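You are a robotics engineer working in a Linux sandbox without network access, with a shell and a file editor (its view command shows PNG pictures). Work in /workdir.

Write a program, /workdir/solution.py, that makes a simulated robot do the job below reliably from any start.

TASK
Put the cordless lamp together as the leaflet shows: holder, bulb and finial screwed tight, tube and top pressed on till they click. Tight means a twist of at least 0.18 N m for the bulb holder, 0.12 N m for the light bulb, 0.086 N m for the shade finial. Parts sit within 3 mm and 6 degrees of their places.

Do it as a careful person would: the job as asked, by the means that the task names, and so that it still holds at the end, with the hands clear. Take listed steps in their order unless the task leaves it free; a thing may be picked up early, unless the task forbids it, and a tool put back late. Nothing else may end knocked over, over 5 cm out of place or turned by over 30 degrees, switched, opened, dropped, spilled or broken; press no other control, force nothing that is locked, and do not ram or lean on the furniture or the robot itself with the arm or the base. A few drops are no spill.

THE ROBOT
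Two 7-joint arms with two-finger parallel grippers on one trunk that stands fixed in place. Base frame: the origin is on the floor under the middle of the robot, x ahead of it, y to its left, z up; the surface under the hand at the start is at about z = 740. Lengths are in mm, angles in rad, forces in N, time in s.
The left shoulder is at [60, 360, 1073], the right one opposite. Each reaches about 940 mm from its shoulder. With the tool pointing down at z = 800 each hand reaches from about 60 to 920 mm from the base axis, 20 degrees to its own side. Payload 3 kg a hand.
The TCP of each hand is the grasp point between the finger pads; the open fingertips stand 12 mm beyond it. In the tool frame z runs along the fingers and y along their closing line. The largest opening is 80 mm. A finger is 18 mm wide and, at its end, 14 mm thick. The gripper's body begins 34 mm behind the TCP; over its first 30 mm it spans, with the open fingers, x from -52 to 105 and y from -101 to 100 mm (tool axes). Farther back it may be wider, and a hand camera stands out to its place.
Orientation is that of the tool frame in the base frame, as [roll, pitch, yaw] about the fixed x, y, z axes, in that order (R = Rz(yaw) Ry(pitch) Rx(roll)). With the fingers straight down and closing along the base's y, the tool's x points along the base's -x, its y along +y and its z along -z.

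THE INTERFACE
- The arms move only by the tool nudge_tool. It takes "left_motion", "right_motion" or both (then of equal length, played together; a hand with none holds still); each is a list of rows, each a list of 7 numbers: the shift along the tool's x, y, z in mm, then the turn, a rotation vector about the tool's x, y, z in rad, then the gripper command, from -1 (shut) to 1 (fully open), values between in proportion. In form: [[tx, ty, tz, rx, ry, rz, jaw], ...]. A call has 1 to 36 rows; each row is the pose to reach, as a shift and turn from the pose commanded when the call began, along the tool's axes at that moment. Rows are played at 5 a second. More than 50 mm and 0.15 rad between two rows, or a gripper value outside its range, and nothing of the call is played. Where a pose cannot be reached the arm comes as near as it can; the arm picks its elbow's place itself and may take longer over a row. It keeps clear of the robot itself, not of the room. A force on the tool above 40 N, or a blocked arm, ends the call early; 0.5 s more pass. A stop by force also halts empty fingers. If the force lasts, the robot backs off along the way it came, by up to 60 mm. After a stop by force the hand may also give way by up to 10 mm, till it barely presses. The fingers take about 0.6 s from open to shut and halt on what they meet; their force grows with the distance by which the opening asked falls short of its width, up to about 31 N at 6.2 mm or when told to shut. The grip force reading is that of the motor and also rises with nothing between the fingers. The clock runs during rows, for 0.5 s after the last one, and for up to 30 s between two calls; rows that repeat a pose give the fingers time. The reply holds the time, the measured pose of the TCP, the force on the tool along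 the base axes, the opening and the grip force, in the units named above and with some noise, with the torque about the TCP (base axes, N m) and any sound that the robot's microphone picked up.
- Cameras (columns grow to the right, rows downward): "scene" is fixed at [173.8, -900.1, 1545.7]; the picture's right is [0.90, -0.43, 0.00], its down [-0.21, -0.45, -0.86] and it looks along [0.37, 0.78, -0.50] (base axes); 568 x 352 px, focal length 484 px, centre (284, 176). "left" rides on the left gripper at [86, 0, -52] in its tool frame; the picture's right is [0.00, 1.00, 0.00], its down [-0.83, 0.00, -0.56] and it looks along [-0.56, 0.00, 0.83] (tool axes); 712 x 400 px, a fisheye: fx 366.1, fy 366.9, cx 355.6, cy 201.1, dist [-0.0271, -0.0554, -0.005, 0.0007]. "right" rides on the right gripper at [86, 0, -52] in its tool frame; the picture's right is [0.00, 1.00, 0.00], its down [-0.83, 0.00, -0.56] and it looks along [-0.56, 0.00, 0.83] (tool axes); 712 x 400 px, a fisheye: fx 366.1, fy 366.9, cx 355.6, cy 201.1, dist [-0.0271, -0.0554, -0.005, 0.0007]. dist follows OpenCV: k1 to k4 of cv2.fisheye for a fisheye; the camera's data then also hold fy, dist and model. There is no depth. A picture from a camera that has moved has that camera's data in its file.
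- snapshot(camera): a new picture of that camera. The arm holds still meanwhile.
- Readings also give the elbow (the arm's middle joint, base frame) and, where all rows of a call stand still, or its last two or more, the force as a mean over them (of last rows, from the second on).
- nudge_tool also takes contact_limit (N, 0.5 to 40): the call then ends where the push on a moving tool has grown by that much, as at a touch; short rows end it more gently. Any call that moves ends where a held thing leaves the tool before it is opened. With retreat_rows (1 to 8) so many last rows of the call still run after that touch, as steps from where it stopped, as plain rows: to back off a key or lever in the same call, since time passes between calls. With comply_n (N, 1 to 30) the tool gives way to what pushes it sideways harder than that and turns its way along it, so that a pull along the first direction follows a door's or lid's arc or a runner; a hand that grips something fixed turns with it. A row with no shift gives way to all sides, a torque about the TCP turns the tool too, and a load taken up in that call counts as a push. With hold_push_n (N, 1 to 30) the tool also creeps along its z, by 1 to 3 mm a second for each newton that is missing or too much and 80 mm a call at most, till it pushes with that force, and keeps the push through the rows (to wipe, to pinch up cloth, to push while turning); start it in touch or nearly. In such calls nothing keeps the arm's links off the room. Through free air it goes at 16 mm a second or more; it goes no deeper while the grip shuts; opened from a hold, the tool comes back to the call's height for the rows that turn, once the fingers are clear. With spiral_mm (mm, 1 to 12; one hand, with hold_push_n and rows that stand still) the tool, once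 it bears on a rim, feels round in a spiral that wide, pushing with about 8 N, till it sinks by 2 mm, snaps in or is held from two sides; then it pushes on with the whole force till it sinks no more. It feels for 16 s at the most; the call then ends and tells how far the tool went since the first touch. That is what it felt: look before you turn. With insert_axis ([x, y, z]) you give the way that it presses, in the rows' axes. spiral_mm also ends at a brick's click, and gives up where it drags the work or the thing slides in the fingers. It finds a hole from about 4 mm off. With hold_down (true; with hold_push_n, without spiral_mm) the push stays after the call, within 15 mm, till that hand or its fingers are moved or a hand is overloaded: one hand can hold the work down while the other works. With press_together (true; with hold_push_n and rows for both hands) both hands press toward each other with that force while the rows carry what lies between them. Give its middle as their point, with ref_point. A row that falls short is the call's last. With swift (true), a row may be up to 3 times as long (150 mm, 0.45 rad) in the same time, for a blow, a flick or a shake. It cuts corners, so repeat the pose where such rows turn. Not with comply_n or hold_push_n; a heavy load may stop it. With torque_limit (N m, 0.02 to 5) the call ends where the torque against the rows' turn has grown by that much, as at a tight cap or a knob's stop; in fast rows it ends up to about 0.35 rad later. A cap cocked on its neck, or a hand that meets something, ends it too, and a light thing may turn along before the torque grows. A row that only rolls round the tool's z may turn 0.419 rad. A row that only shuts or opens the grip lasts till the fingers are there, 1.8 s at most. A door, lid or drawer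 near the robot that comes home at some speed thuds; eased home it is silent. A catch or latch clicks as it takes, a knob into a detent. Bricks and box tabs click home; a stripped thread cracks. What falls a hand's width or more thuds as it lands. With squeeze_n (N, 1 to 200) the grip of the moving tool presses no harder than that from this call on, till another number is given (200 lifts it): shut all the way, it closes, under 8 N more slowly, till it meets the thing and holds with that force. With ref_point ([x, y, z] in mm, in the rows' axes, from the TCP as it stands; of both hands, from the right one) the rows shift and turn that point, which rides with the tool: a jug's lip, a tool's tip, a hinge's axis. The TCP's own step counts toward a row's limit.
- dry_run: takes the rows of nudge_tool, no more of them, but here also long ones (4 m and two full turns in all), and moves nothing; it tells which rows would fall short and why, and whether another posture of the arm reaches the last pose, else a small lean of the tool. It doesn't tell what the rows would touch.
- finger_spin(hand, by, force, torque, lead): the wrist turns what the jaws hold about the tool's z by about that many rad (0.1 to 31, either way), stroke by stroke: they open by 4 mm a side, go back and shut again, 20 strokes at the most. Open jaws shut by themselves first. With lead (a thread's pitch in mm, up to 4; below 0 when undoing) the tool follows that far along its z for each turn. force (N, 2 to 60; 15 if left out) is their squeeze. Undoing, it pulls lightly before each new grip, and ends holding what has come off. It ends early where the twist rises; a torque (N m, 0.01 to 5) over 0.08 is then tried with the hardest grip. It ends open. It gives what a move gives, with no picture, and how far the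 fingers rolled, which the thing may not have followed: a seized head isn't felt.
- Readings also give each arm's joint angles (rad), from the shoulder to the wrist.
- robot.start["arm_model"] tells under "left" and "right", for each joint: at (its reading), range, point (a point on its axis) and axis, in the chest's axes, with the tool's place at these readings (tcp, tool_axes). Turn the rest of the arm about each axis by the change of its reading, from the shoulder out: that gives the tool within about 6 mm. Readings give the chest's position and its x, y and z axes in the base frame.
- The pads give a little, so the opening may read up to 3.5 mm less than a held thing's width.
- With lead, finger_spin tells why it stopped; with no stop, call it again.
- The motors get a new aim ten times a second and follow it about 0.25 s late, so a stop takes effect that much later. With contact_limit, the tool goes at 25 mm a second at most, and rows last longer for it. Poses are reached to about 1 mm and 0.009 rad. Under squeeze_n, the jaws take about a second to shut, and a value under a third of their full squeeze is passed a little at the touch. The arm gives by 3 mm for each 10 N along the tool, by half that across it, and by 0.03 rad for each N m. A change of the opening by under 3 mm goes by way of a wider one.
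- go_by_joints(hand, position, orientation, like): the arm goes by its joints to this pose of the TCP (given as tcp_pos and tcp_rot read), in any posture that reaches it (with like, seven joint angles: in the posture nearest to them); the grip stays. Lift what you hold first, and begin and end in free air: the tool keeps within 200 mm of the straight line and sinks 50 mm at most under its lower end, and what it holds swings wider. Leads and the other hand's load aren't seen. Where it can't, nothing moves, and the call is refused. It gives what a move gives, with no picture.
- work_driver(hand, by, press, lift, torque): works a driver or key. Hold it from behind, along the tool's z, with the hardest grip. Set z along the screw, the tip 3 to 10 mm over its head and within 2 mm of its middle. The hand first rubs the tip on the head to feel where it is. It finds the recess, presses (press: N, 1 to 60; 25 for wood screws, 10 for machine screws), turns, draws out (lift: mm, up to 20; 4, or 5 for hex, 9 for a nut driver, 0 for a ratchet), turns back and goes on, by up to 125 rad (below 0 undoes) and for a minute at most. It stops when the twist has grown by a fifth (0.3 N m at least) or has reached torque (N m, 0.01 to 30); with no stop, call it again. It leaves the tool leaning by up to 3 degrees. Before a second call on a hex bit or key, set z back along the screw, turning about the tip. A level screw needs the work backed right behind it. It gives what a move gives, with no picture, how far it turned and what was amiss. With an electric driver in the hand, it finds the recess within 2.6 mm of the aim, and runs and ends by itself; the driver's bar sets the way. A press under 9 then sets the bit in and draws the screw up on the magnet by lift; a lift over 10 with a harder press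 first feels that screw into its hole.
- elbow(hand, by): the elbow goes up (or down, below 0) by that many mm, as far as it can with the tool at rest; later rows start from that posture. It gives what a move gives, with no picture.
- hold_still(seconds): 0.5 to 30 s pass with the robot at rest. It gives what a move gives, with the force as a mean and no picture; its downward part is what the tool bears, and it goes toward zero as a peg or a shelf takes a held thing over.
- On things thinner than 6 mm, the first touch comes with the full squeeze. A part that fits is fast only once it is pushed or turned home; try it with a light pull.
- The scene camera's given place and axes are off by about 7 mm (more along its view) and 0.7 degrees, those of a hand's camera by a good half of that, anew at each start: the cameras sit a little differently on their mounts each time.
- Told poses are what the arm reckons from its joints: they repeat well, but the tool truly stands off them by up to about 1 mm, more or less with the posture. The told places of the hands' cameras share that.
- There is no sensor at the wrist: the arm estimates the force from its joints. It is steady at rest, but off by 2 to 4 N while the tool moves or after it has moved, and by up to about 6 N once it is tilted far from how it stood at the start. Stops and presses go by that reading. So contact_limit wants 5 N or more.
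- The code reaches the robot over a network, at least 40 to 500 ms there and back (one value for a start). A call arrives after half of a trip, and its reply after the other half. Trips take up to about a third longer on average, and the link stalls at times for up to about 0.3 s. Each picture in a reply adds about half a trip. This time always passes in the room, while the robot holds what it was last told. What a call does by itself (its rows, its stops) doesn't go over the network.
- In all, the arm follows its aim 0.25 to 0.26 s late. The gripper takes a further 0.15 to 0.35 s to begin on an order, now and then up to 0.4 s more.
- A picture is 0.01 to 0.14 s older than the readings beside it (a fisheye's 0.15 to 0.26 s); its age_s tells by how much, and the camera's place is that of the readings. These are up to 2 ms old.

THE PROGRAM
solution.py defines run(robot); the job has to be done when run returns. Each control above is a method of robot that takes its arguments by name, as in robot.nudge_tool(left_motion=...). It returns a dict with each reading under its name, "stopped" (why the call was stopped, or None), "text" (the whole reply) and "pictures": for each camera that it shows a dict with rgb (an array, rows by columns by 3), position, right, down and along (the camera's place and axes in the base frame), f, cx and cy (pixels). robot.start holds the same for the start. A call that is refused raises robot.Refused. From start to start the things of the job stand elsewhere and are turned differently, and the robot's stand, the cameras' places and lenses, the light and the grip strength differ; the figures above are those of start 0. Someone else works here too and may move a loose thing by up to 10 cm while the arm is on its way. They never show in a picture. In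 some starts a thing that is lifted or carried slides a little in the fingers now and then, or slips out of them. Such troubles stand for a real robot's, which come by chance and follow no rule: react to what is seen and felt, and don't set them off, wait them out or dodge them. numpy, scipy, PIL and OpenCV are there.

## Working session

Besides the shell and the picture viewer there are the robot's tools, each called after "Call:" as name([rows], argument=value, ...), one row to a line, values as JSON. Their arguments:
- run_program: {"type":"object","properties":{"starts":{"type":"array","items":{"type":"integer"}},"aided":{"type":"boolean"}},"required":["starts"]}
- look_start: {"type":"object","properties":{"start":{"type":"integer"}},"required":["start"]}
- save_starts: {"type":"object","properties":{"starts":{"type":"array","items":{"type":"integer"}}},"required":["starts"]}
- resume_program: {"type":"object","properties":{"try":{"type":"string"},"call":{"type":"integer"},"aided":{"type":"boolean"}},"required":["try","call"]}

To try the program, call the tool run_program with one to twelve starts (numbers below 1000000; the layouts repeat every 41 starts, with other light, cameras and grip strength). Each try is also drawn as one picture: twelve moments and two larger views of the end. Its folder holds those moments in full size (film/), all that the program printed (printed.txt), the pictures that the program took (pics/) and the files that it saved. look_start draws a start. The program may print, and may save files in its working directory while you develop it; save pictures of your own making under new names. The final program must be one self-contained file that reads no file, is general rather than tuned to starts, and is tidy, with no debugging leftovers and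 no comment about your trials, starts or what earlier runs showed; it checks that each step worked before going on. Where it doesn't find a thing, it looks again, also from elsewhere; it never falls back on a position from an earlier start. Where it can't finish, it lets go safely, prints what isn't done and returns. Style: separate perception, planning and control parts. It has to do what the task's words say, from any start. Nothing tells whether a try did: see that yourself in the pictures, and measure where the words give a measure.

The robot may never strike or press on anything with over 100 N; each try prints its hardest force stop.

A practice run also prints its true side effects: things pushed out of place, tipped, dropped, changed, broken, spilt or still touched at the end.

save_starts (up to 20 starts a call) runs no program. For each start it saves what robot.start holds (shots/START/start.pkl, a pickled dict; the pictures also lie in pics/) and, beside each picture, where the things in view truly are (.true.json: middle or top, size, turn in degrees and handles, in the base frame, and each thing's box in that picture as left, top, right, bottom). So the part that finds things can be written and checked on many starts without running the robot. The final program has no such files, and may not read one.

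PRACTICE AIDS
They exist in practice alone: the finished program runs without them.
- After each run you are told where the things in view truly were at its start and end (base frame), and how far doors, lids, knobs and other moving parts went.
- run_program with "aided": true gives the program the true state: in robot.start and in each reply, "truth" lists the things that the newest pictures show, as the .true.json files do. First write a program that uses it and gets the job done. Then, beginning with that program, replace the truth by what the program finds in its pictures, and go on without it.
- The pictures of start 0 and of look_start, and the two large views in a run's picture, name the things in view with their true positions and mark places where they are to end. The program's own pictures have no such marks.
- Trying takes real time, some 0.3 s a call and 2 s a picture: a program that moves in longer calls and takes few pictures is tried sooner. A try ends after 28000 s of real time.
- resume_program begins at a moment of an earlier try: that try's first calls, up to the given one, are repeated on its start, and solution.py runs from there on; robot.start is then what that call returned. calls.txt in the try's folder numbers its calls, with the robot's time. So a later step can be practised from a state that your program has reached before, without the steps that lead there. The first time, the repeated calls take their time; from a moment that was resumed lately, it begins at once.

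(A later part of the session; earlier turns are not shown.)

```bash
cd /workdir; grep -v '^ *[0-9.]* #[0-9]* *\. ' runs/033_start26/out.txt | cut -c1-200 | head -70; cat src/c_find.py
```

```text
 129.8 #0  > survey 
 171.8 #29  = survey  -> [10] 
 171.8 #29  > survey 
 233.4 #67  = survey  -> [10] 
 233.4 #67  > bring_foot_in_reach 
 233.4 #67  = bring_foot_in_reach  -> True 
 233.4 #67  > install seat disc
 249.9 #71    .dry every row is in reach
 249.9 #71    > carry_out plan(seat disc left c0.0 <[733.2 537.7 754. ] y15 t0> -> None y-23 t0)
 249.9 #71      > inspect_lamp left
 258.9 #77        = find_lamp 0 [3] [679.   99.2] -> [678.8  99.5] TRUTH [678.0, 100.0] z[740.0, 892.0] tilt0
 258.9 #77      = inspect_lamp  -> [3] TRUTH [678.0, 100.0] z[740.0, 892.0] tilt0
 258.9 #77      > take plan(seat disc left c0.0 <[733.2 537.7 754. ] y15 t0> -> None y-23 t0)
 262.8 #78        > sighted left seat disc <[733.2 537.7 740. ] lean 0 head 0> 12
 262.8 #79        = sighted  -> <[733.  541.2 740. ] lean 0 head 0> TRUTH [678.0, 100.0] z[762.0, 775.0] tilt0
 264.2 #80        > sighted left seat disc <[733.  541.2 740. ] lean 0 head 0> 5
 264.2 #81        = sighted  -> <[736.9 543.2 740. ] lean 0 head 0> TRUTH [678.0, 100.0] z[762.0, 775.0] tilt0
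 275.9 #89        > search seat disc [736.9 543.2]
 284.1 #95          = find_anyhow seat disc [3] -> seat disc <[727.2 543.4 753. ] lean 180 head 0> 0.46 TRUTH [678.0, 100.0] z[762.0, 775.0] tilt0
 284.1 #95        ! take Setback the seat disc could not be gripped
 284.1 #95      ! carry_out Setback the seat disc could not be gripped
 284.1 #95    ! install Setback the seat disc could not be gripped
 284.1 #95  > install seat disc
 284.1 #96    .dry every row is in reach
 284.1 #96    > carry_out plan(seat disc left c68.9 <[727.2 543.4 756.6] y75 t-24> -> [540. 360.] y30 t87)
 284.1 #96      > take plan(seat disc left c68.9 <[727.2 543.4 756.6] y75 t-24> -> [540. 360.] y30 t87)
 292.0 #99        > sighted left seat disc <[727.2 543.4 753. ] lean 180 head 0> 12
 292.0 #100        = sighted  -> <[731.9 544.1 753. ] lean 180 head 0> TRUTH [678.0, 100.0] z[762.0, 775.0] tilt0
 293.3 #101        > sighted left seat disc <[731.9 544.1 753. ] lean 180 head 0> 5
 293.3 #102        = sighted  -> <[732.5 543.  753. ] lean 180 head 0> TRUTH [678.0, 100.0] z[762.0, 775.0] tilt0
 304.1 #110        > search seat disc [732.5 543. ]
 316.1 #118          = find_anyhow seat disc [3] -> seat disc <[729.1 542.1 753. ] lean 180 head 0> 0.45 TRUTH [678.0, 100.0] z[762.0, 775.0] tilt0
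 316.1 #118        ! take Setback the seat disc could not be gripped
 316.1 #118      ! carry_out Setback the seat disc could not be gripped
 316.1 #118    ! install Setback the seat disc could not be gripped
 316.1 #118  > install seat disc
 316.1 #119    .dry every row is in reach
 316.1 #119    > carry_out plan(seat disc left c68.9 <[729.1 542.1 756.6] y-30 t-24> -> [540. 360.] y30 t87)
 316.1 #119      > take plan(seat disc left c68.9 <[729.1 542.1 756.6] y-30 t-24> -> [540. 360.] y30 t87)
 323.7 #120        > sighted left seat disc <[729.1 542.1 753. ] lean 180 head 0> 12
 323.7 #121        = sighted  -> <[734. 539. 753.] lean 180 head 0> TRUTH [678.0, 100.0] z[762.0, 775.0] tilt0
 325.0 #122        > sighted left seat disc <[734. 539. 753.] lean 180 head 0> 5
 325.0 #123        = sighted  -> <[735.9 538.7 753. ] lean 180 head 0> TRUTH [678.0, 100.0] z[762.0, 775.0] tilt0
 334.5 #129        > search seat disc [735.9 538.7]
 344.0 #137          = find_anyhow seat disc [3] -> seat disc <[729.5 543.1 753. ] lean 180 head 0> 0.44 TRUTH [678.0, 100.0] z[762.0, 775.0] tilt0
 344.0 #137        ! take Setback the seat disc could not be gripped
 344.0 #137      ! carry_out Setback the seat disc could not be gripped
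 344.0 #137    ! install Setback the seat disc could not be gripped
 344.0 #137  > install seat disc
 344.0 #138    .dry every row is in reach
 344.0 #138    > carry_out plan(seat disc left c69.1 <[729.5 543.1 756.6] y45 t-24> -> [540. 360.] y30 t87)
 344.0 #138      > take plan(seat disc left c69.1 <[729.5 543.1 756.6] y45 t-24> -> [540. 360.] y30 t87)
 350.1 #139        > sighted left seat disc <[729.5 543.1 753. ] lean 180 head 0> 12
 350.1 #140        = sighted  -> <[733.2 542.6 753. ] lean 180 head 0> TRUTH [678.0, 100.0] z[762.0, 775.0] tilt0
 351.5 #141        > sighted left seat disc <[733.2 542.6 753. ] lean 180 head 0> 5
 351.5 #142        = sighted  -> <[730.4 544.4 753. ] lean 180 head 0> TRUTH [678.0, 100.0] z[762.0, 775.0] tilt0
 360.5 #148        > search seat disc [730.4 544.4]
 374.3 #158          = find_anyhow seat disc [3] -> seat disc <[727.2 545.5 753. ] lean 180 head 0> 0.45 TRUTH [678.0, 100.0] z[762.0, 775.0] tilt0
 374.3 #158        ! take Setback the seat disc could not be gripped
 374.3 #158      ! carry_out Setback the seat disc could not be gripped
 374.3 #158    ! install Setback the seat disc could not be gripped
 374.3 #158  > install seat disc
 374.3 #159    .dry every row is in reach
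 374.3 #159    > carry_out plan(seat disc left c69.1 <[727.2 545.5 756.6] y106 t-24> -> [540. 360.] y30 t87)
 374.3 #159      > take plan(seat disc left c69.1 <[727.2 545.5 756.6] y106 t-24> -> [540. 360.] y30 t87)
 380.5 #160        > sighted left seat disc <[727.2 545.5 753. ] lean 180 head 0> 12
 380.5 #161        = sighted  -> <[726.8 545.4 753. ] lean 180 head 0> TRUTH [678.0, 100.0] z[762.0, 775.0] tilt0
 381.9 #162        > sighted left seat disc <[726.8 545.4 753. ] lean 180 head 0> 5
 381.9 #163        = sighted  -> <[726.2 543.9 753. ] lean 180 head 0> TRUTH [678.0, 100.0] z[762.0, 775.0] tilt0
 394.1 #171        > search seat disc [726.2 543.9]


# ---- finding parts on the table ------------------------------------------------------

LIKELY = 0.33       # the least score at which something may be the part that is looked for
SURE = 0.42         # and at which a close look confirms it
CELL = 4.0
CORNER = np.array([200.0, -760.0])
GRID = np.stack(np.meshgrid(CORNER[0] + CELL * np.arange(230), CORNER[1] + CELL * np.arange(410), indexing="ij"), -1)


def grid_at(height):
    return np.dstack([GRID, np.full(GRID.shape[:2], TABLE + height)])


def colour_map(pictures, colour, height):
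    """For each cell of the grid, the share of the pictures that show that colour at that height."""
    votes, views = 0.0, 0.3
    for picture in pictures:
        pixels = picture.pixels(grid_at(height))
        seen = sample(picture.usable, pixels)
        votes, views = votes + seen * picture.likeness(colour, sample(picture.colour, pixels)), views + seen
    return votes / views


def likely_places(pictures, colour, height, radius, chance=lambda xy: 1.0):
    """The places where most pictures show a patch of that colour and size at that height, weighted by chance."""
    shares = colour_map(pictures, colour, height)
    patch, surround = (ndimage.gaussian_filter(shares, size * radius / CELL) for size in (0.7, 1.4))
    response = patch - surround
    peaks = (response == ndimage.maximum_filter(response, 5)) & (response > 0.03)
    weights = response[peaks] * [chance(xy) for xy in GRID[peaks]]
    return [GRID[peaks][i] for i in np.argsort(-weights)[:6] if weights[i] > 0]


def quality(trace):
    return trace.support() * (0.5 + 0.5 * trace.stands_out())


def best_views(part, pose, pictures, count=4):
    """The nearest pictures that have most of the part in their frame."""
    points = pose.base + surface_points(part.profile)[::7] @ frame_about(pose.axis)
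    framing = [picture for picture in pictures if sample(picture.usable, picture.pixels(points)[None]).mean() > 0.6]
    return sorted(framing, key=lambda picture: np.linalg.norm(picture.eye - pose.base))[:count]


def shifted(pose):
    return lambda step: Pose(pose.base + [step[0], step[1], 0.0], pose.axis)


@dataclass
class Find:
    """A part at a pose, and how well the pictures bear that out."""
    part: Part
    pose: Pose
    score: float = 0.0
    views: int = 0

    @property
    def xy(self):
        return self.pose.at(self.part.middle)[:2]


def fitted(pictures, part, pose_of, spans, measure=quality):
    """The best fit over the nearest views; the worst of three or more is let off, as things hide each other."""
    first = pose_of(np.zeros(len(spans)))
    result = fit(best_views(part, first, pictures), part, pose_of, spans)
    if result is None:
        return Find(part, first)
    scores = sorted(map(measure, result[1]))
    score = float(np.mean(scores[len(scores) > 2:])) * (0.85 if len(scores) == 1 else 1.0)
    return Find(part, pose_of(result[0]), score, len(scores))


def roughly_placed(part, pictures):
    """Where a part stands, as far as cameras that are not yet calibrated agree on it."""
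    finds = []
    for xy in likely_places(pictures, *part.mark):
        pose = standing(xy)
        views = [fitted([picture], part, shifted(pose), [14, 14]) for picture in best_views(part, pose, pictures)]
        views = sorted(views, key=lambda find: -find.score)[:3]
        if len(views) > 1:
            middle = np.median([find.xy for find in views], axis=0)
            agreeing = [find.score * ramp(np.linalg.norm(find.xy - middle), 16.0, 8.0) for find in views]
            finds.append(Find(part, standing(middle), float(np.mean(agreeing))))
    return max(finds, key=lambda find: find.score, default=None)


def find_standing(parts, pictures):
    """Shares out the things that stand on the table among the parts, so that the whole fits best."""
    finds = [fitted(pictures, part, shifted(standing(xy)), [11, 11])
             for part in parts for xy in likely_places(pictures, *part.mark)]
    finds = sorted((find for find in finds if find.score > LIKELY), key=lambda find: -find.score)
    places, best = [], {}
    for find in finds:
        near = [i for i, other in enumerate(places) if overlap(find, other.part, other.xy)] or [len(places)]
        if near[0] == len(places):
            places.append(find)
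        best.setdefault((near[0], parts.index(find.part)), find)
    scores = np.zeros((len(places), len(parts)))
    for pair, find in best.items():
        scores[pair] = find.score
    return [best[pair] for pair in zip(*optimize.linear_sum_assignment(scores, maximize=True)) if pair in best]


def overlap(find, part, xy):
    return np.linalg.norm(find.xy - xy) < 0.6 * (find.part.radius + part.radius)


def find_anyhow(part, pictures, chance):
    """Looks for one part, standing or fallen; chance(xy) tells how likely a place is, from 0 to 1."""
    def trial(xy, heading, lean, spans):
        def pose_of(step):
            step = np.r_[step, 0.0, 0.0]
            return resting(part, xy + step[:2], heading + step[2], lean + step[3])

        return fitted(pictures, part, pose_of, spans, lambda trace: quality(trace) + 0.3 * trace.shows_hole())

    finds = [trial(xy, 0.0, 0.0, [11, 11]) for xy in likely_places(pictures, *part.mark, chance)[:4]]
    for lean in np.radians(part.leans):
        size, height = max(part.radius, part.height / 3), part.rest_height(lean)
        places = likely_places(pictures, part.colour, height, size, chance)[:2]
        if part.colour == "white":
            places += likely_places(pictures, "bright", height, size, chance)[:2]
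        if lean > 3:
            finds += [trial(xy, 0.0, lean, [11, 11]) for xy in places]
            continue
        guesses = list(itertools.product(places, np.arange(12) * np.pi / 6))
        for spans in ([9, 9, 0.3], [9, 9, 0.3], [2, 2, 0.1, 0.15]):
            best = sorted((trial(*guess, lean, spans) for guess in guesses), key=lambda find: -find.score)[:3]
            guesses = [(find.xy, find.pose.heading + about) for find in best for about in (0, np.pi)]
        finds += best
    finds = [replace(find, score=find.score * chance(find.xy) ** 0.2) for find in finds if find.views > 1]
    finds = [find for find in finds if find.score > LIKELY]
    return max(finds, key=lambda find: find.score + 0.02 * (find.pose.lean == 0), default=None)


# ---- the lamp, and a part in the hand ------------------------------------------------

def find_lamp(count, pictures, near=None):
    """Where the lamp with so many parts stands; searched near a place, or else everywhere."""
    lamp, best, place = lamp_with(count), 0.3, None
    for xy in likely_places(pictures, *lamp.mark)[:3] if near is None else [near]:
        result = fit(best_views(lamp, standing(xy), pictures), lamp, shifted(standing(xy)), [10, 10])
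        support = np.mean([trace.support() for trace in result[1]]) if result else 0.0
        if support > best:
            best, place = support, xy + result[0]
    return place


def lamp_is_at(count, picture, xy):
    """Whether a picture in which a held part hides some of the lamp still shows it at that place."""
    return fitted([picture], lamp_with(count), shifted(standing(xy)), [5, 5], Trace.support).score > 0.2


def height_on_lamp(part, lamp_xy, pictures):
    """The height of a part's underside on the lamp, or None if it is not seen there."""
    def lifted(height):
        return lambda step: standing(lamp_xy + step[:2], height + step[2])

    finds = [fitted(pictures, part, lifted(part.seat + over), [1.5, 1.5, 7], Trace.support) for over in (0, 9)]
    best = max(finds, key=lambda find: find.score)
    return best.pose.base[2] - TABLE if best.score > 0.26 else None


def depth_in_hand(picture, part, base, axis):
    """How much farther along the fingers a held part seems to be than at base (in the tool's axes).

    As the part is midway between the fingers, its bearing is kept for the calibration of the camera.
    """
    def slid(step):
        return Pose(picture.tcp + picture.tool_axes @ (base + [0.0, *step]), picture.tool_axes @ axis)

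    result = fit([picture], part, slid, [2.5, 8])
    if result is None:
        return 0.0
    trace = result[1][0]
    if trace.support() > 0.45:
        height = np.mean((trace.points - trace.pose.base) @ trace.pose.axis)
        picture.lens.centred.append(trace.picture.in_camera(trace.pose.at(height)))
    return result[0][1]


# ---- everything else in the room -----------------------------------------------------

LEAFLET_WIDTH, LEAFLET_HEIGHT, LEAFLET_DEPTH = 420.0, 265.0, 193.0       # the depth is that of its stand
LEAFLET_SLOPE = 2.0


def by_leaflet(places, aside, back):
    """Points on the table near a leaflet; a place is the middle of its lower edge and its turn."""
    x, y, turn = np.moveaxis(places, -1, 0)[..., None]
    cos, sin = np.cos(turn), np.sin(turn)
    return np.stack([x + back * cos - aside * sin, y + back * sin + aside * cos], axis=-1)


def find_leaflet(pictures):
    """The place at which the most paper lies just inside the leaflet's edges and the least outside, or None."""
    papers = [picture.likeness("paper") for picture in pictures]

    def border(places, inset):
        aside = np.r_[np.linspace(-180, 180, 12), np.repeat([-1, 1], 6) * (LEAFLET_WIDTH / 2 - inset)]
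        heights = np.r_[np.full(12, inset), np.tile(np.linspace(25, 150, 6), 2)]
        under = by_leaflet(places, aside, heights / LEAFLET_SLOPE)
        return np.dstack([under, np.broadcast_to(TABLE + heights, under.shape[:2])])

    def contrast(places, inset):
        total, views = 0.0, 0.5
        for picture, paper in zip(pictures, papers):
            inside, outside = (picture.pixels(border(places, by)) for by in (inset, -inset))
            seen = sample(picture.usable, inside) * sample(picture.usable, outside)
            total, views = total + seen * (sample(paper, inside) - sample(paper, outside)), views + seen
        return np.mean(total / views, axis=1)

    places = np.array(list(itertools.product(range(600, 1100, 24), range(-400, 600, 24), (-0.15, 0.0, 0.15))))
    for step in (24, 12, 6, 4):
        scores = contrast(places, step)
        best = places[np.argmax(scores)]
        places = best + np.array(list(itertools.product(range(-3, 4), repeat=3))) * [step / 3, step / 3, step / 600]
    return best if scores.max() > 0.25 else None


def leaflet_posts(place):
    """Upright posts (x, y, radius, top) that fill a leaflet and its stand."""
    aside, back = np.meshgrid(np.linspace(-1, 1, 31) * (LEAFLET_WIDTH / 2 - 2), np.arange(0, LEAFLET_DEPTH, 10))
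    tops = TABLE + np.minimum(LEAFLET_SLOPE * (back.ravel() + CELL), LEAFLET_HEIGHT)
    return np.column_stack([by_leaflet(place, aside.ravel(), back.ravel()), np.full(tops.size, CELL), tops])


def clutter_posts(pictures, known):
    """Upright posts (x, y, radius, top) round whatever is neither table nor a known part with its pose."""
    levels = np.array([0, 12, 25, 45, 70, 100, 150])
    clear, blocked = np.zeros((len(levels), *GRID.shape[:2]), bool), np.zeros(GRID.shape[:2], bool)
    for picture in pictures:
        telling = picture.usable.copy()
        for part, pose in known:
            for solid in part.solids:
                points = pose.base + surface_points(solid + [6, 0]) @ frame_about(pose.axis)
                cv2.fillPoly(telling, [cv2.convexHull(picture.pixels(points).astype(np.int32))], 0)
        table = cv2.medianBlur((picture.likeness("table") > 0.4).astype(np.uint8), 5) * telling
        blocked |= sample(telling - table, picture.pixels(grid_at(0))) > 0
        clear |= [sample(table, picture.pixels(grid_at(level))) > 0 for level in levels]
    taken = ndimage.binary_opening(blocked & ~clear[0], iterations=2)
    taken[:np.argmax(clear[0].mean(axis=1) > 0.4) + 20] = False        # the floor before the table's edge
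    taken &= GRID[..., 0] > 410                                        # the robot's own shadow
    place = find_leaflet(pictures)
    leaflet = np.zeros((0, 4)) if place is None else leaflet_posts(place)
    taken[taken] = spatial.KDTree(leaflet[:, :2]).query(GRID[taken])[0] > 20
    tops = np.where(clear.any(axis=0), levels[clear.argmax(axis=0)], 200) * taken
    tops = ndimage.maximum_filter(ndimage.median_filter(tops, 5), 3)
    tops[ndimage.grey_opening(tops, 25) == 200] = 600                  # walls
    border = taken & ~ndimage.binary_erosion(taken, iterations=2, border_value=1)
    sparse = [(np.indices(taken.shape) % step == 0).all(axis=0) for step in (2, 4)]
    chosen = (border & sparse[0]) | (taken & sparse[1] & (tops < 600))
    return np.vstack([leaflet, np.column_stack([GRID[chosen], np.full(chosen.sum(), CELL), TABLE + tops[chosen]])])


# ---- calibration ---------------------------------------------------------------------

def note_sightings(part, pose, pictures, landmark, span):
    """Keeps the bearings of a standing part for the calibration of the cameras."""
    for picture in best_views(part, pose, pictures, len(pictures)):
        result = fit([picture], part, shifted(pose), [span, span])
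        if result and result[1][0].share > 0.7 and quality(result[1][0]) > 0.42:
            trace = result[1][0]
            height = trace.points[:, 2].mean() - TABLE
            bearing = unit(picture.in_camera(np.r_[trace.pose.base[:2], TABLE + height]))
            picture.lens.sightings.append((landmark, trace.pose.base[:2], height, picture.told, bearing))


def calibrate(lenses):
    """Finds the cameras' errors on their mounts from things that were seen from several places."""
    starts = {landmark: xy for lens in lenses for landmark, xy, *_ in lens.sightings}
    number = {landmark: i for i, landmark in enumerate(starts)}
    spread = np.array([3.5, 3.5, 3.5, 0.005, 0.005, 0.005])
    tables = []
    for lens in lenses:
        rows = [(number[landmark], height, *told, bearing) for landmark, _, height, told, bearing in lens.sightings]
        tables.append([np.array(column) for column in zip(*rows)])

    def misfit(values):
        mounts, places = values[:6 * len(lenses)].reshape(-1, 6), values[6 * len(lenses):].reshape(-1, 2)
        errors = [mounts.ravel()]
        for lens, mount, table in zip(lenses, mounts * spread, tables):
            centred = np.reshape(lens.centred, (-1, 3)) @ turned(mount[3:]) + mount[:3]
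            errors.append((centred - lens.tcp) @ lens.tool_axes[:, 1] / 0.25)
            if table:
                index, height, position, axes, bearing = table
                seen = np.einsum("nij,nj->ni", axes, np.column_stack([places[index], TABLE + height]) - position)
                seen = (seen - mount[:3]) @ turned(mount[3:]).T
                distance = np.linalg.norm(seen, axis=1, keepdims=True)
                errors.append(((seen - distance * bearing) / np.hypot(0.5, 0.0015 * distance)).ravel())
        return np.concatenate(errors)

    first = np.concatenate([lens.mount / spread for lens in lenses] + list(starts.values()))
    values = optimize.least_squares(misfit, first, loss="soft_l1", f_scale=1.5).x
    for lens, mount in zip(lenses, values[:6 * len(lenses)].reshape(-1, 6)):
        lens.mount = mount * spread
    return dict(zip(starts, values[6 * len(lenses):].reshape(-1, 2)))


def calibrate_on_table(pictures, lenses):
    """A first calibration, on the parts that are not easily taken for each other."""
    for part in (FOOT, VASE, RING, BEAD, HOLDER, BULB, TUBE, FINIAL):
        find = roughly_placed(part, pictures)
        if find and find.score > LIKELY:
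            note_sightings(part, find.pose, pictures, part, 12)
    calibrate(lenses)
    for lens in lenses:
        lens.sightings.clear()
```

Call:
run_program(starts=[26,67,108,125,134,133,142,64,69], aided=true)

```text
start 26: the program ran to its end; ended at 892 s after 357 calls; force stops 0; side effects: none; picture: runs/034_start26/film.png
truly, at the start (base frame, mm): seat disc middle [526.0, -115.0, 747.0], turned 129.0 degrees; pear vase middle [791.0, 247.0, 769.0], turned 101.0 degrees; spacer ring middle [406.0, 305.0, 745.0], turned 87.0 degrees; round bead middle [622.0, 237.0, 757.0], turned -135.0 degrees; gallery dish middle [732.0, 537.0, 747.0], turned -98.0 degrees; lamp shade middle [718.0, -236.0, 794.0], turned 87.0 degrees; bulb holder middle [763.0, 327.0, 756.0], turned 175.0 degrees; light bulb middle [532.0, 74.0, 770.0], turned 83.0 degrees; opal tube middle [792.0, 64.0, 785.0], turned -136.0 degrees; studded top middle [679.0, -12.0, 762.0], turned -12.0 degrees; shade finial middle [447.0, -180.0, 754.0], turned 27.0 degrees; lamp foot middle [678.0, 100.0, 816.0], turned -90.0 degrees; espresso cup middle [660.0, -400.0, 768.0], turned -90.0 degrees
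truly, at the end (base frame, mm): seat disc middle [678.0, 99.0, 768.0], turned -179.0 degrees; pear vase middle [678.0, 100.0, 804.0], turned 80.0 degrees; spacer ring middle [678.0, 100.0, 838.0], turned 73.0 degrees; round bead middle [678.0, 100.0, 861.0], turned -116.0 degrees; gallery dish middle [678.0, 99.0, 885.0], turned -140.0 degrees; lamp shade middle [678.0, 99.0, 946.0], turned 112.0 degrees; opal tube middle [678.0, 99.0, 927.0], turned 177.0 degrees; studded top middle [678.0, 99.0, 987.0], turned -35.0 degrees; shade finial middle [678.0, 99.0, 1014.0], turned 42.0 degrees; espresso spoon middle [557.0, -487.0, 755.0], turned -90.0 degrees; espresso spoon middle [593.0, -487.0, 755.0], turned -90.0 degrees; espresso cup middle [660.0, -506.0, 768.0], turned -90.0 degrees; espresso cup middle [660.0, -400.0, 768.0], turned -90.0 degrees
The lamp is together.

start 67: the program ran to its end; ended at 901 s after 373 calls; force stops 0; side effects: none; picture: runs/034_start67/film.png
truly, at the start (base frame, mm): seat disc middle [526.0, -116.0, 747.0], turned 129.0 degrees; pear vase middle [791.0, 247.0, 769.0], turned 101.0 degrees; spacer ring middle [406.0, 304.0, 745.0], turned 87.0 degrees; round bead middle [622.0, 237.0, 757.0], turned -135.0 degrees; gallery dish middle [732.0, 537.0, 747.0], turned -98.0 degrees; lamp shade middle [718.0, -236.0, 794.0], turned 87.0 degrees; bulb holder middle [763.0, 326.0, 756.0], turned 175.0 degrees; light bulb middle [532.0, 74.0, 770.0], turned 83.0 degrees; opal tube middle [792.0, 64.0, 785.0], turned -136.0 degrees; studded top middle [679.0, -13.0, 762.0], turned -12.0 degrees; shade finial middle [447.0, -180.0, 754.0], turned 27.0 degrees; lamp foot middle [678.0, 100.0, 816.0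], turned -90.0 degrees; espresso cup middle [660.0, -400.0, 768.0], turned -90.0 degrees
truly, at the end (base frame, mm): seat disc middle [680.0, 99.0, 768.0], turned 91.0 degrees; pear vase middle [679.0, 100.0, 804.0], turned 84.0 degrees; spacer ring middle [679.0, 100.0, 838.0], turned 72.0 degrees; round bead middle [679.0, 100.0, 861.0], turned -118.0 degrees; lamp shade middle [679.0, 99.0, 946.0], turned 112.0 degrees; opal tube middle [679.0, 100.0, 927.0], turned 177.0 degrees; studded top middle [679.0, 100.0, 987.0], turned 70.0 degrees; shade finial middle [679.0, 100.0, 1014.0], turned 41.0 degrees; espresso spoon middle [557.0, -487.0, 755.0], turned -90.0 degrees; espresso spoon middle [593.0, -487.0, 755.0], turned -90.0 degrees; espresso cup middle [660.0, -506.0, 768.0], turned -90.0 degrees; espresso cup middle [660.0, -400.0, 768.0], turned -90.0 degrees
The lamp is together.

start 108: the program ran to its end; ended at 920 s after 344 calls; force stops 0; side effects: none; picture: runs/034_start108/film.png
truly, at the start (base frame, mm): seat disc middle [526.0, -116.0, 747.0], turned 129.0 degrees; pear vase middle [791.0, 247.0, 769.0], turned 101.0 degrees; spacer ring middle [406.0, 304.0, 745.0], turned 87.0 degrees; round bead middle [622.0, 237.0, 757.0], turned -135.0 degrees; gallery dish middle [732.0, 537.0, 747.0], turned -98.0 degrees; lamp shade middle [718.0, -236.0, 794.0], turned 87.0 degrees; bulb holder middle [763.0, 326.0, 756.0], turned 175.0 degrees; light bulb middle [532.0, 74.0, 770.0], turned 83.0 degrees; opal tube middle [792.0, 64.0, 785.0], turned -136.0 degrees; studded top middle [679.0, -13.0, 762.0], turned -12.0 degrees; shade finial middle [447.0, -180.0, 754.0], turned 27.0 degrees; lamp foot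 middle [678.0, 100.0, 816.0], turned -90.0 degrees; espresso cup middle [660.0, -400.0, 768.0], turned -90.0 degrees
truly, at the end (base frame, mm): seat disc middle [678.0, 100.0, 768.0], turned -179.0 degrees; pear vase middle [678.0, 100.0, 804.0], turned 85.0 degrees; spacer ring middle [678.0, 100.0, 838.0], turned 72.0 degrees; round bead middle [677.0, 100.0, 861.0], turned -117.0 degrees; lamp shade middle [678.0, 99.0, 946.0], turned 113.0 degrees; opal tube middle [677.0, 100.0, 927.0], turned 177.0 degrees; studded top middle [677.0, 100.0, 987.0], turned 70.0 degrees; shade finial middle [677.0, 100.0, 1014.0], turned 40.0 degrees; espresso spoon middle [557.0, -487.0, 755.0], turned -90.0 degrees; espresso spoon middle [593.0, -487.0, 755.0], turned -90.0 degrees; espresso cup middle [660.0, -506.0, 768.0], turned -90.0 degrees; espresso cup middle [660.0, -400.0, 768.0], turned -90.0 degrees
The lamp is together.

start 125: the program ran to its end; ended at 1181 s after 433 calls; force stops 0; side effects: none; picture: runs/034_start125/film.png
truly, at the start (base frame, mm): seat disc middle [627.0, 353.0, 747.0], turned -85.0 degrees; pear vase middle [789.0, 347.0, 769.0], turned 48.0 degrees; spacer ring middle [675.0, 435.0, 745.0], turned -113.0 degrees; round bead middle [722.0, 516.0, 757.0], turned -32.0 degrees; gallery dish middle [643.0, 220.0, 747.0], turned -146.0 degrees; lamp shade middle [723.0, -234.0, 794.0], turned -98.0 degrees; bulb holder middle [514.0, 411.0, 756.0], turned -6.0 degrees; light bulb middle [615.0, -67.0, 770.0], turned 111.0 degrees; opal tube middle [736.0, -19.0, 785.0], turned 99.0 degrees; studded top middle [835.0, 14.0, 762.0], turned -97.0 degrees; shade finial middle [582.0, 42.0, 754.0],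 turned 59.0 degrees; lamp foot middle [728.0, 100.0, 816.0], turned -90.0 degrees; leaflet middle [984.0, 105.0, 873.0], turned -91.0 degrees
truly, at the end (base frame, mm): seat disc middle [729.0, 101.0, 768.0], turned -122.0 degrees; pear vase middle [728.0, 101.0, 804.0], turned 26.0 degrees; spacer ring middle [727.0, 101.0, 838.0], turned 172.0 degrees; round bead middle [728.0, 101.0, 861.0], turned -67.0 degrees; lamp shade middle [728.0, 100.0, 946.0], turned -79.0 degrees; opal tube middle [728.0, 101.0, 927.0], turned 95.0 degrees; studded top middle [728.0, 101.0, 987.0], turned 165.0 degrees; shade finial middle [728.0, 101.0, 1014.0], turned -113.0 degrees; espresso spoon middle [607.0, -487.0, 755.0], turned -90.0 degrees; espresso spoon middle [643.0, -487.0, 755.0], turned -90.0 degrees
The lamp is together.

start 134: the program ran to its end; ended at 903 s after 363 calls; force stops 0; side effects: none; picture: runs/034_start134/film.png
truly, at the start (base frame, mm): seat disc middle [582.0, -66.0, 747.0], turned -103.0 degrees; pear vase middle [843.0, 455.0, 769.0], turned 8.0 degrees; spacer ring middle [580.0, 182.0, 745.0], turned -69.0 degrees; round bead middle [539.0, 383.0, 757.0], turned 124.0 degrees; gallery dish middle [649.0, 538.0, 747.0], turned -95.0 degrees; lamp shade middle [751.0, -141.0, 794.0], turned -92.0 degrees; bulb holder middle [617.0, 383.0, 756.0], turned -81.0 degrees; light bulb middle [734.0, 317.0, 770.0], turned 15.0 degrees; opal tube middle [486.0, -121.0, 785.0], turned -107.0 degrees; studded top middle [590.0, 90.0, 762.0], turned 53.0 degrees; shade finial middle [851.0, 58.0, 754.0], turned 158.0 degrees; lamp foot middle [728.0, 150.0, 816.0], turned -90.0 degrees; espresso cup middle [710.0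, -350.0, 768.0], turned -90.0 degrees
truly, at the end (base frame, mm): seat disc middle [729.0, 149.0, 768.0], turned 38.0 degrees; pear vase middle [729.0, 149.0, 804.0], turned -2.0 degrees; spacer ring middle [728.0, 150.0, 838.0], turned -39.0 degrees; round bead middle [728.0, 150.0, 861.0], turned 104.0 degrees; lamp shade middle [729.0, 149.0, 946.0], turned -103.0 degrees; opal tube middle [728.0, 150.0, 927.0], turned -76.0 degrees; studded top middle [728.0, 150.0, 987.0], turned 108.0 degrees; shade finial middle [728.0, 150.0, 1014.0], turned -105.0 degrees; espresso spoon middle [607.0, -437.0, 755.0], turned -90.0 degrees; espresso spoon middle [643.0, -437.0, 755.0], turned -90.0 degrees
The lamp is together.

start 133: the program ran to its end; ended at 1061 s after 436 calls; force stops 0; side effects: none; picture: runs/034_start133/film.png
truly, at the start (base frame, mm): seat disc middle [789.0, 445.0, 747.0], turned 149.0 degrees; pear vase middle [675.0, 353.0, 769.0], turned 123.0 degrees; spacer ring middle [707.0, 232.0, 745.0], turned -92.0 degrees; round bead middle [563.0, 46.0, 757.0], turned -149.0 degrees; gallery dish middle [538.0, 245.0, 747.0], turned 79.0 degrees; lamp shade middle [716.0, -258.0, 794.0], turned 165.0 degrees; bulb holder middle [704.0, 154.0, 756.0], turned 82.0 degrees; light bulb middle [664.0, -110.0, 770.0], turned 80.0 degrees; opal tube middle [442.0, 140.0, 785.0], turned -65.0 degrees; studded top middle [540.0, -372.0, 762.0], turned 110.0 degrees; shade finial middle [773.0, -96.0, 754.0], turned 145.0 degrees; lamp foot middle [678.0, 50.0, 816.0], turned -90.0 degrees; leaflet middle [937.0, 50.0, 873.0], turned -90.0 degrees
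truly, at the end (base frame, mm): seat disc middle [678.0, 51.0, 768.0], turned 131.0 degrees; pear vase middle [679.0, 50.0, 804.0], turned 96.0 degrees; spacer ring middle [678.0, 50.0, 838.0], turned -98.0 degrees; round bead middle [678.0, 50.0, 861.0], turned -160.0 degrees; lamp shade middle [677.0, 52.0, 946.0], turned -167.0 degrees; opal tube middle [678.0, 51.0, 927.0], turned -61.0 degrees; studded top middle [678.0, 51.0, 987.0], turned 129.0 degrees; shade finial middle [678.0, 51.0, 1014.0], turned 153.0 degrees; espresso spoon middle [557.0, -537.0, 755.0], turned -90.0 degrees; espresso spoon middle [593.0, -537.0, 755.0], turned -90.0 degrees; espresso cup middle [660.0, -450.0, 768.0], turned -90.0 degrees; espresso cup middle [660.0, -556.0, 768.0], turned -90.0 degrees
The lamp is together.

start 142: the program ran to its end; ended at 1033 s after 392 calls; force stops 0; side effects: none; picture: runs/034_start142/film.png
truly, at the start (base frame, mm): seat disc middle [559.0, 69.0, 747.0], turned -83.0 degrees; pear vase middle [688.0, 193.0, 769.0], turned 92.0 degrees; spacer ring middle [644.0, 69.0, 745.0], turned 20.0 degrees; round bead middle [804.0, 269.0, 757.0], turned -47.0 degrees; gallery dish middle [535.0, 240.0, 747.0], turned -97.0 degrees; lamp shade middle [688.0, -379.0, 794.0], turned -87.0 degrees; bulb holder middle [565.0, 164.0, 756.0], turned -177.0 degrees; light bulb middle [692.0, -169.0, 770.0], turned 75.0 degrees; opal tube middle [531.0, -135.0, 785.0], turned -24.0 degrees; studded top middle [511.0, -265.0, 762.0], turned 53.0 degrees; shade finial middle [836.0, 11.0, 754.0], turned -108.0 degrees; lamp foot middle [728.0, -50.0, 816.0], turned -90.0 degrees
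truly, at the end (base frame, mm): seat disc middle [729.0, -50.0, 768.0], turned -119.0 degrees; pear vase middle [729.0, -50.0, 804.0], turned 75.0 degrees; spacer ring middle [728.0, -50.0, 838.0], turned -37.0 degrees; round bead middle [728.0, -51.0, 861.0], turned -72.0 degrees; gallery dish middle [728.0, -51.0, 885.0], turned -69.0 degrees; lamp shade middle [728.0, -50.0, 946.0], turned -58.0 degrees; bulb holder middle [728.0, -50.0, 898.0], turned 157.0 degrees; light bulb middle [728.0, -50.0, 932.0], turned -131.0 degrees; opal tube middle [728.0, -51.0, 927.0], turned -25.0 degrees; studded top middle [728.0, -51.0, 987.0], turned 80.0 degrees; shade finial middle [728.0, -51.0, 1014.0], turned 86.0 degrees; espresso spoon middle [607.0, -637.0, 755.0], turned -90.0 degrees; espresso spoon middle [643.0, -637.0, 755.0], turned -90.0 degrees
The lamp is together.

start 64: the program ran to its end; ended at 943 s after 392 calls; force stops 0; side effects: none; picture: runs/034_start64/film.png
truly, at the start (base frame, mm): seat disc middle [641.0, 455.0, 747.0], turned 179.0 degrees; pear vase middle [795.0, 197.0, 769.0], turned 73.0 degrees; spacer ring middle [722.0, 273.0, 745.0], turned 158.0 degrees; round bead middle [813.0, 300.0, 757.0], turned -104.0 degrees; gallery dish middle [598.0, -21.0, 747.0], turned 55.0 degrees; lamp shade middle [854.0, -306.0, 794.0], turned -102.0 degrees; bulb holder middle [914.0, 410.0, 756.0], turned -108.0 degrees; light bulb middle [763.0, 105.0, 770.0], turned -42.0 degrees; opal tube middle [613.0, -317.0, 785.0], turned 163.0 degrees; studded top middle [594.0, -201.0, 762.0], turned -70.0 degrees; shade finial middle [699.0, -372.0, 754.0], turned -11.0 degrees; lamp foot middle [778.0, 0.0,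 816.0], turned -90.0 degrees; espresso cup middle [760.0, -500.0, 768.0], turned -90.0 degrees; leaflet middle [1004.0, 55.0, 873.0], turned -97.0 degrees
truly, at the end (base frame, mm): seat disc middle [740.0, -16.0, 768.0], turned 141.0 degrees; pear vase middle [740.0, -16.0, 804.0], turned 11.0 degrees; spacer ring middle [740.0, -16.0, 838.0], turned 121.0 degrees; round bead middle [740.0, -17.0, 861.0], turned -130.0 degrees; gallery dish middle [740.0, -16.0, 885.0], turned 109.0 degrees; lamp shade middle [741.0, -16.0, 946.0], turned -85.0 degrees; bulb holder middle [740.0, -16.0, 898.0], turned 89.0 degrees; light bulb middle [740.0, -16.0, 932.0], turned -173.0 degrees; opal tube middle [740.0, -16.0, 927.0], turned -175.0 degrees; studded top middle [740.0, -16.0, 987.0], turned -76.0 degrees; shade finial middle [740.0, -16.0, 1014.0], turned 1.0 degrees; espresso spoon middle [657.0, -587.0, 755.0], turned -90.0 degrees
The lamp is together.

start 69: the program ran to its end; ended at 1073 s after 417 calls; force stops 0; side effects: none; picture: runs/034_start69/film.png
truly, at the start (base frame, mm): seat disc middle [463.0, 365.0, 747.0], turned -95.0 degrees; pear vase middle [457.0, 200.0, 769.0], turned -100.0 degrees; spacer ring middle [788.0, 166.0, 745.0], turned -110.0 degrees; round bead middle [632.0, -19.0, 757.0], turned 20.0 degrees; gallery dish middle [620.0, 469.0, 747.0], turned -8.0 degrees; lamp shade middle [750.0, -182.0, 794.0], turned -79.0 degrees; bulb holder middle [624.0, 327.0, 756.0], turned -147.0 degrees; light bulb middle [492.0, -67.0, 770.0], turned -10.0 degrees; opal tube middle [465.0, 95.0, 785.0], turned -97.0 degrees; studded top middle [757.0, 39.0, 762.0], turned -102.0 degrees; shade finial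 middle [647.0, 40.0, 754.0], turned 25.0 degrees; lamp foot middle [678.0, 150.0, 816.0], turned -90.0 degrees; espresso cup middle [660.0, -350.0, 768.0], turned -90.0 degrees
truly, at the end (base frame, mm): seat disc middle [678.0, 150.0, 768.0], turned -116.0 degrees; pear vase middle [678.0, 149.0, 804.0], turned -54.0 degrees; spacer ring middle [678.0, 150.0, 838.0], turned -129.0 degrees; round bead middle [678.0, 149.0, 861.0], turned 48.0 degrees; gallery dish middle [677.0, 150.0, 885.0], turned -25.0 degrees; lamp shade middle [676.0, 149.0, 946.0], turned -55.0 degrees; opal tube middle [677.0, 150.0, 927.0], turned -82.0 degrees; studded top middle [677.0, 150.0, 987.0], turned -50.0 degrees; shade finial middle [677.0, 150.0, 1014.0], turned 21.0 degrees; espresso spoon middle [557.0, -437.0, 755.0], turned -90.0 degrees; espresso spoon middle [593.0, -437.0, 755.0], turned -90.0 degrees; espresso cup middle [660.0, -456.0, 768.0], turned -90.0 degrees; espresso cup middle [660.0, -350.0, 768.0], turned -90.0 degrees
The lamp is together.
```

```bash
cd /workdir; python3 dev/brief.py 034 2>&1 | cut -c1-230 | head -120
```

```text
== 034_start26
    disc(l c0.4) vase(l c0.4) ring(l c0.7 t8) bead(l c0.1) dish(l c0.0) [search#141]
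   !! #147 ! install Setback the gallery dish was not where it had been
    dish(l c0.0) [spiral#167] holder(l c0.0) bulb(l c0.1) tube(l c2.1) top(r c0.8) shade(r c0.6 t-8) finial(l c0.0) | end 892.3 s elbow y 429 j3 0.67 swings 18
== 034_start64
    foot(r c3.8 t-8 shift) disc(l c0.6) vase(l c0.8) ring(l c0.4) bead(l c0.3) dish(r c0.2) holder(l c7.3 t-23 shift) holder(r c0.0) bulb(l c0.7) tube(r c0.1) top(r c0.2) shade(r c0.6 t-8) finial(r c0.4) | end 943.4 s elbow y 376 
== 034_start67
    disc(r c0.3) vase(l c0.4) ring(l c0.7 t8) [search#102]
   !! #114 ! install Setback the spacer ring was not where it had been
    ring(l c1.1 t8) bead(l c0.1) dish(l c0.0) holder(l c0.0) bulb(l c0.1) tube(l c2.2) top(r c1.4) [spiral#301] shade(r c0.6 t-8) finial(l c0.0) | end 900.7 s elbow y 537 j3 1.1 swings 20
== 034_start69
    disc(l c0.5) ring(l c6.9 t8 shift) vase(l c0.6) ring(l c0.3) bead(l c1.0 t8) dish(l c0.0) holder(l c0.0) bulb(l c0.1) finial(r c4.3 t8 shift) tube(l c0.0) top(r c5.2 t-8 shift) top(l c0.1) [spiral#336] shade(r c1.5 t-16) finia
== 034_start108
    disc(l c0.4) vase(l c0.4) ring(l c0.7 t8) bead(l c0.1) dish(l c0.0) holder(l c0.0) bulb(l c0.1) tube(l c2.1) top(r c1.3) [spiral#276] shade(r c0.6 t-8) finial(l c0.0) | end 920.0 s elbow y 405 j3 0.68 swings 16
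== 034_start125
    tube(r c3.1 shift) disc(l c0.0) top(r c23.3 t37 shift) vase(l c0.0) ring(l c0.2) [spiral#154] bead(l c0.0) dish(l c0.0) holder(l c0.1) [search#218]
   !! #224 ! install Setback the bulb holder was not where it had been
    holder(l c0.4) bulb(l c2.6) tube(l c0.0) top(l c0.0) shade(r c1.5 t-16) finial(r c9.5 t30 shift) finial(l c0.0) | end 1180.8 s elbow y 412 j3 0.67 swings 18
== 034_start133
    disc(l c0.0) vase(l c0.0) ring(l c0.4) bead(l c1.1 t-8) dish(l c0.1) holder(l c0.6) bulb(l c0.3) tube(l c0.0) top(r c0.2) finial(r c6.7 shift) shade(r c0.0) finial(l c0.0) [search#349]
   !! #368 ! install Slipped the shade finial has slipped out
    finial(l c15.5 t-24 shift) [search#388] finial(l c0.1) | end 1061.2 s elbow y 378 j3 0.65 swings 25
== 034_start134
    finial(l c12.8 t30 shift) disc(l c1.3) vase(l c0.7 t-8) ring(l c0.3) bead(l c0.3) dish(l c0.0) holder(l c0.0) bulb(l c0.0) tube(l c0.0) top(l c2.2) [spiral#283] shade(r c2.7 t-23) [spiral#317] finial(l c0.0) | end 903.2 s elbo
== 034_start142
    finial(l c9.5 t-23 shift) [search#42]
   !! #48 ! install Setback the shade finial was not where it had been
    finial(l c5.5 t-8 shift) disc(r c0.2) vase(l c0.5) ring(r c0.3) bead(l c0.5) dish(l c0.9) holder(l c0.6) bulb(r c0.4) tube(r c0.0) top(r c0.2) shade(r c0.0) finial(r c0.0) | end 1033.3 s elbow y 378 j3 0.7 swings 19
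```

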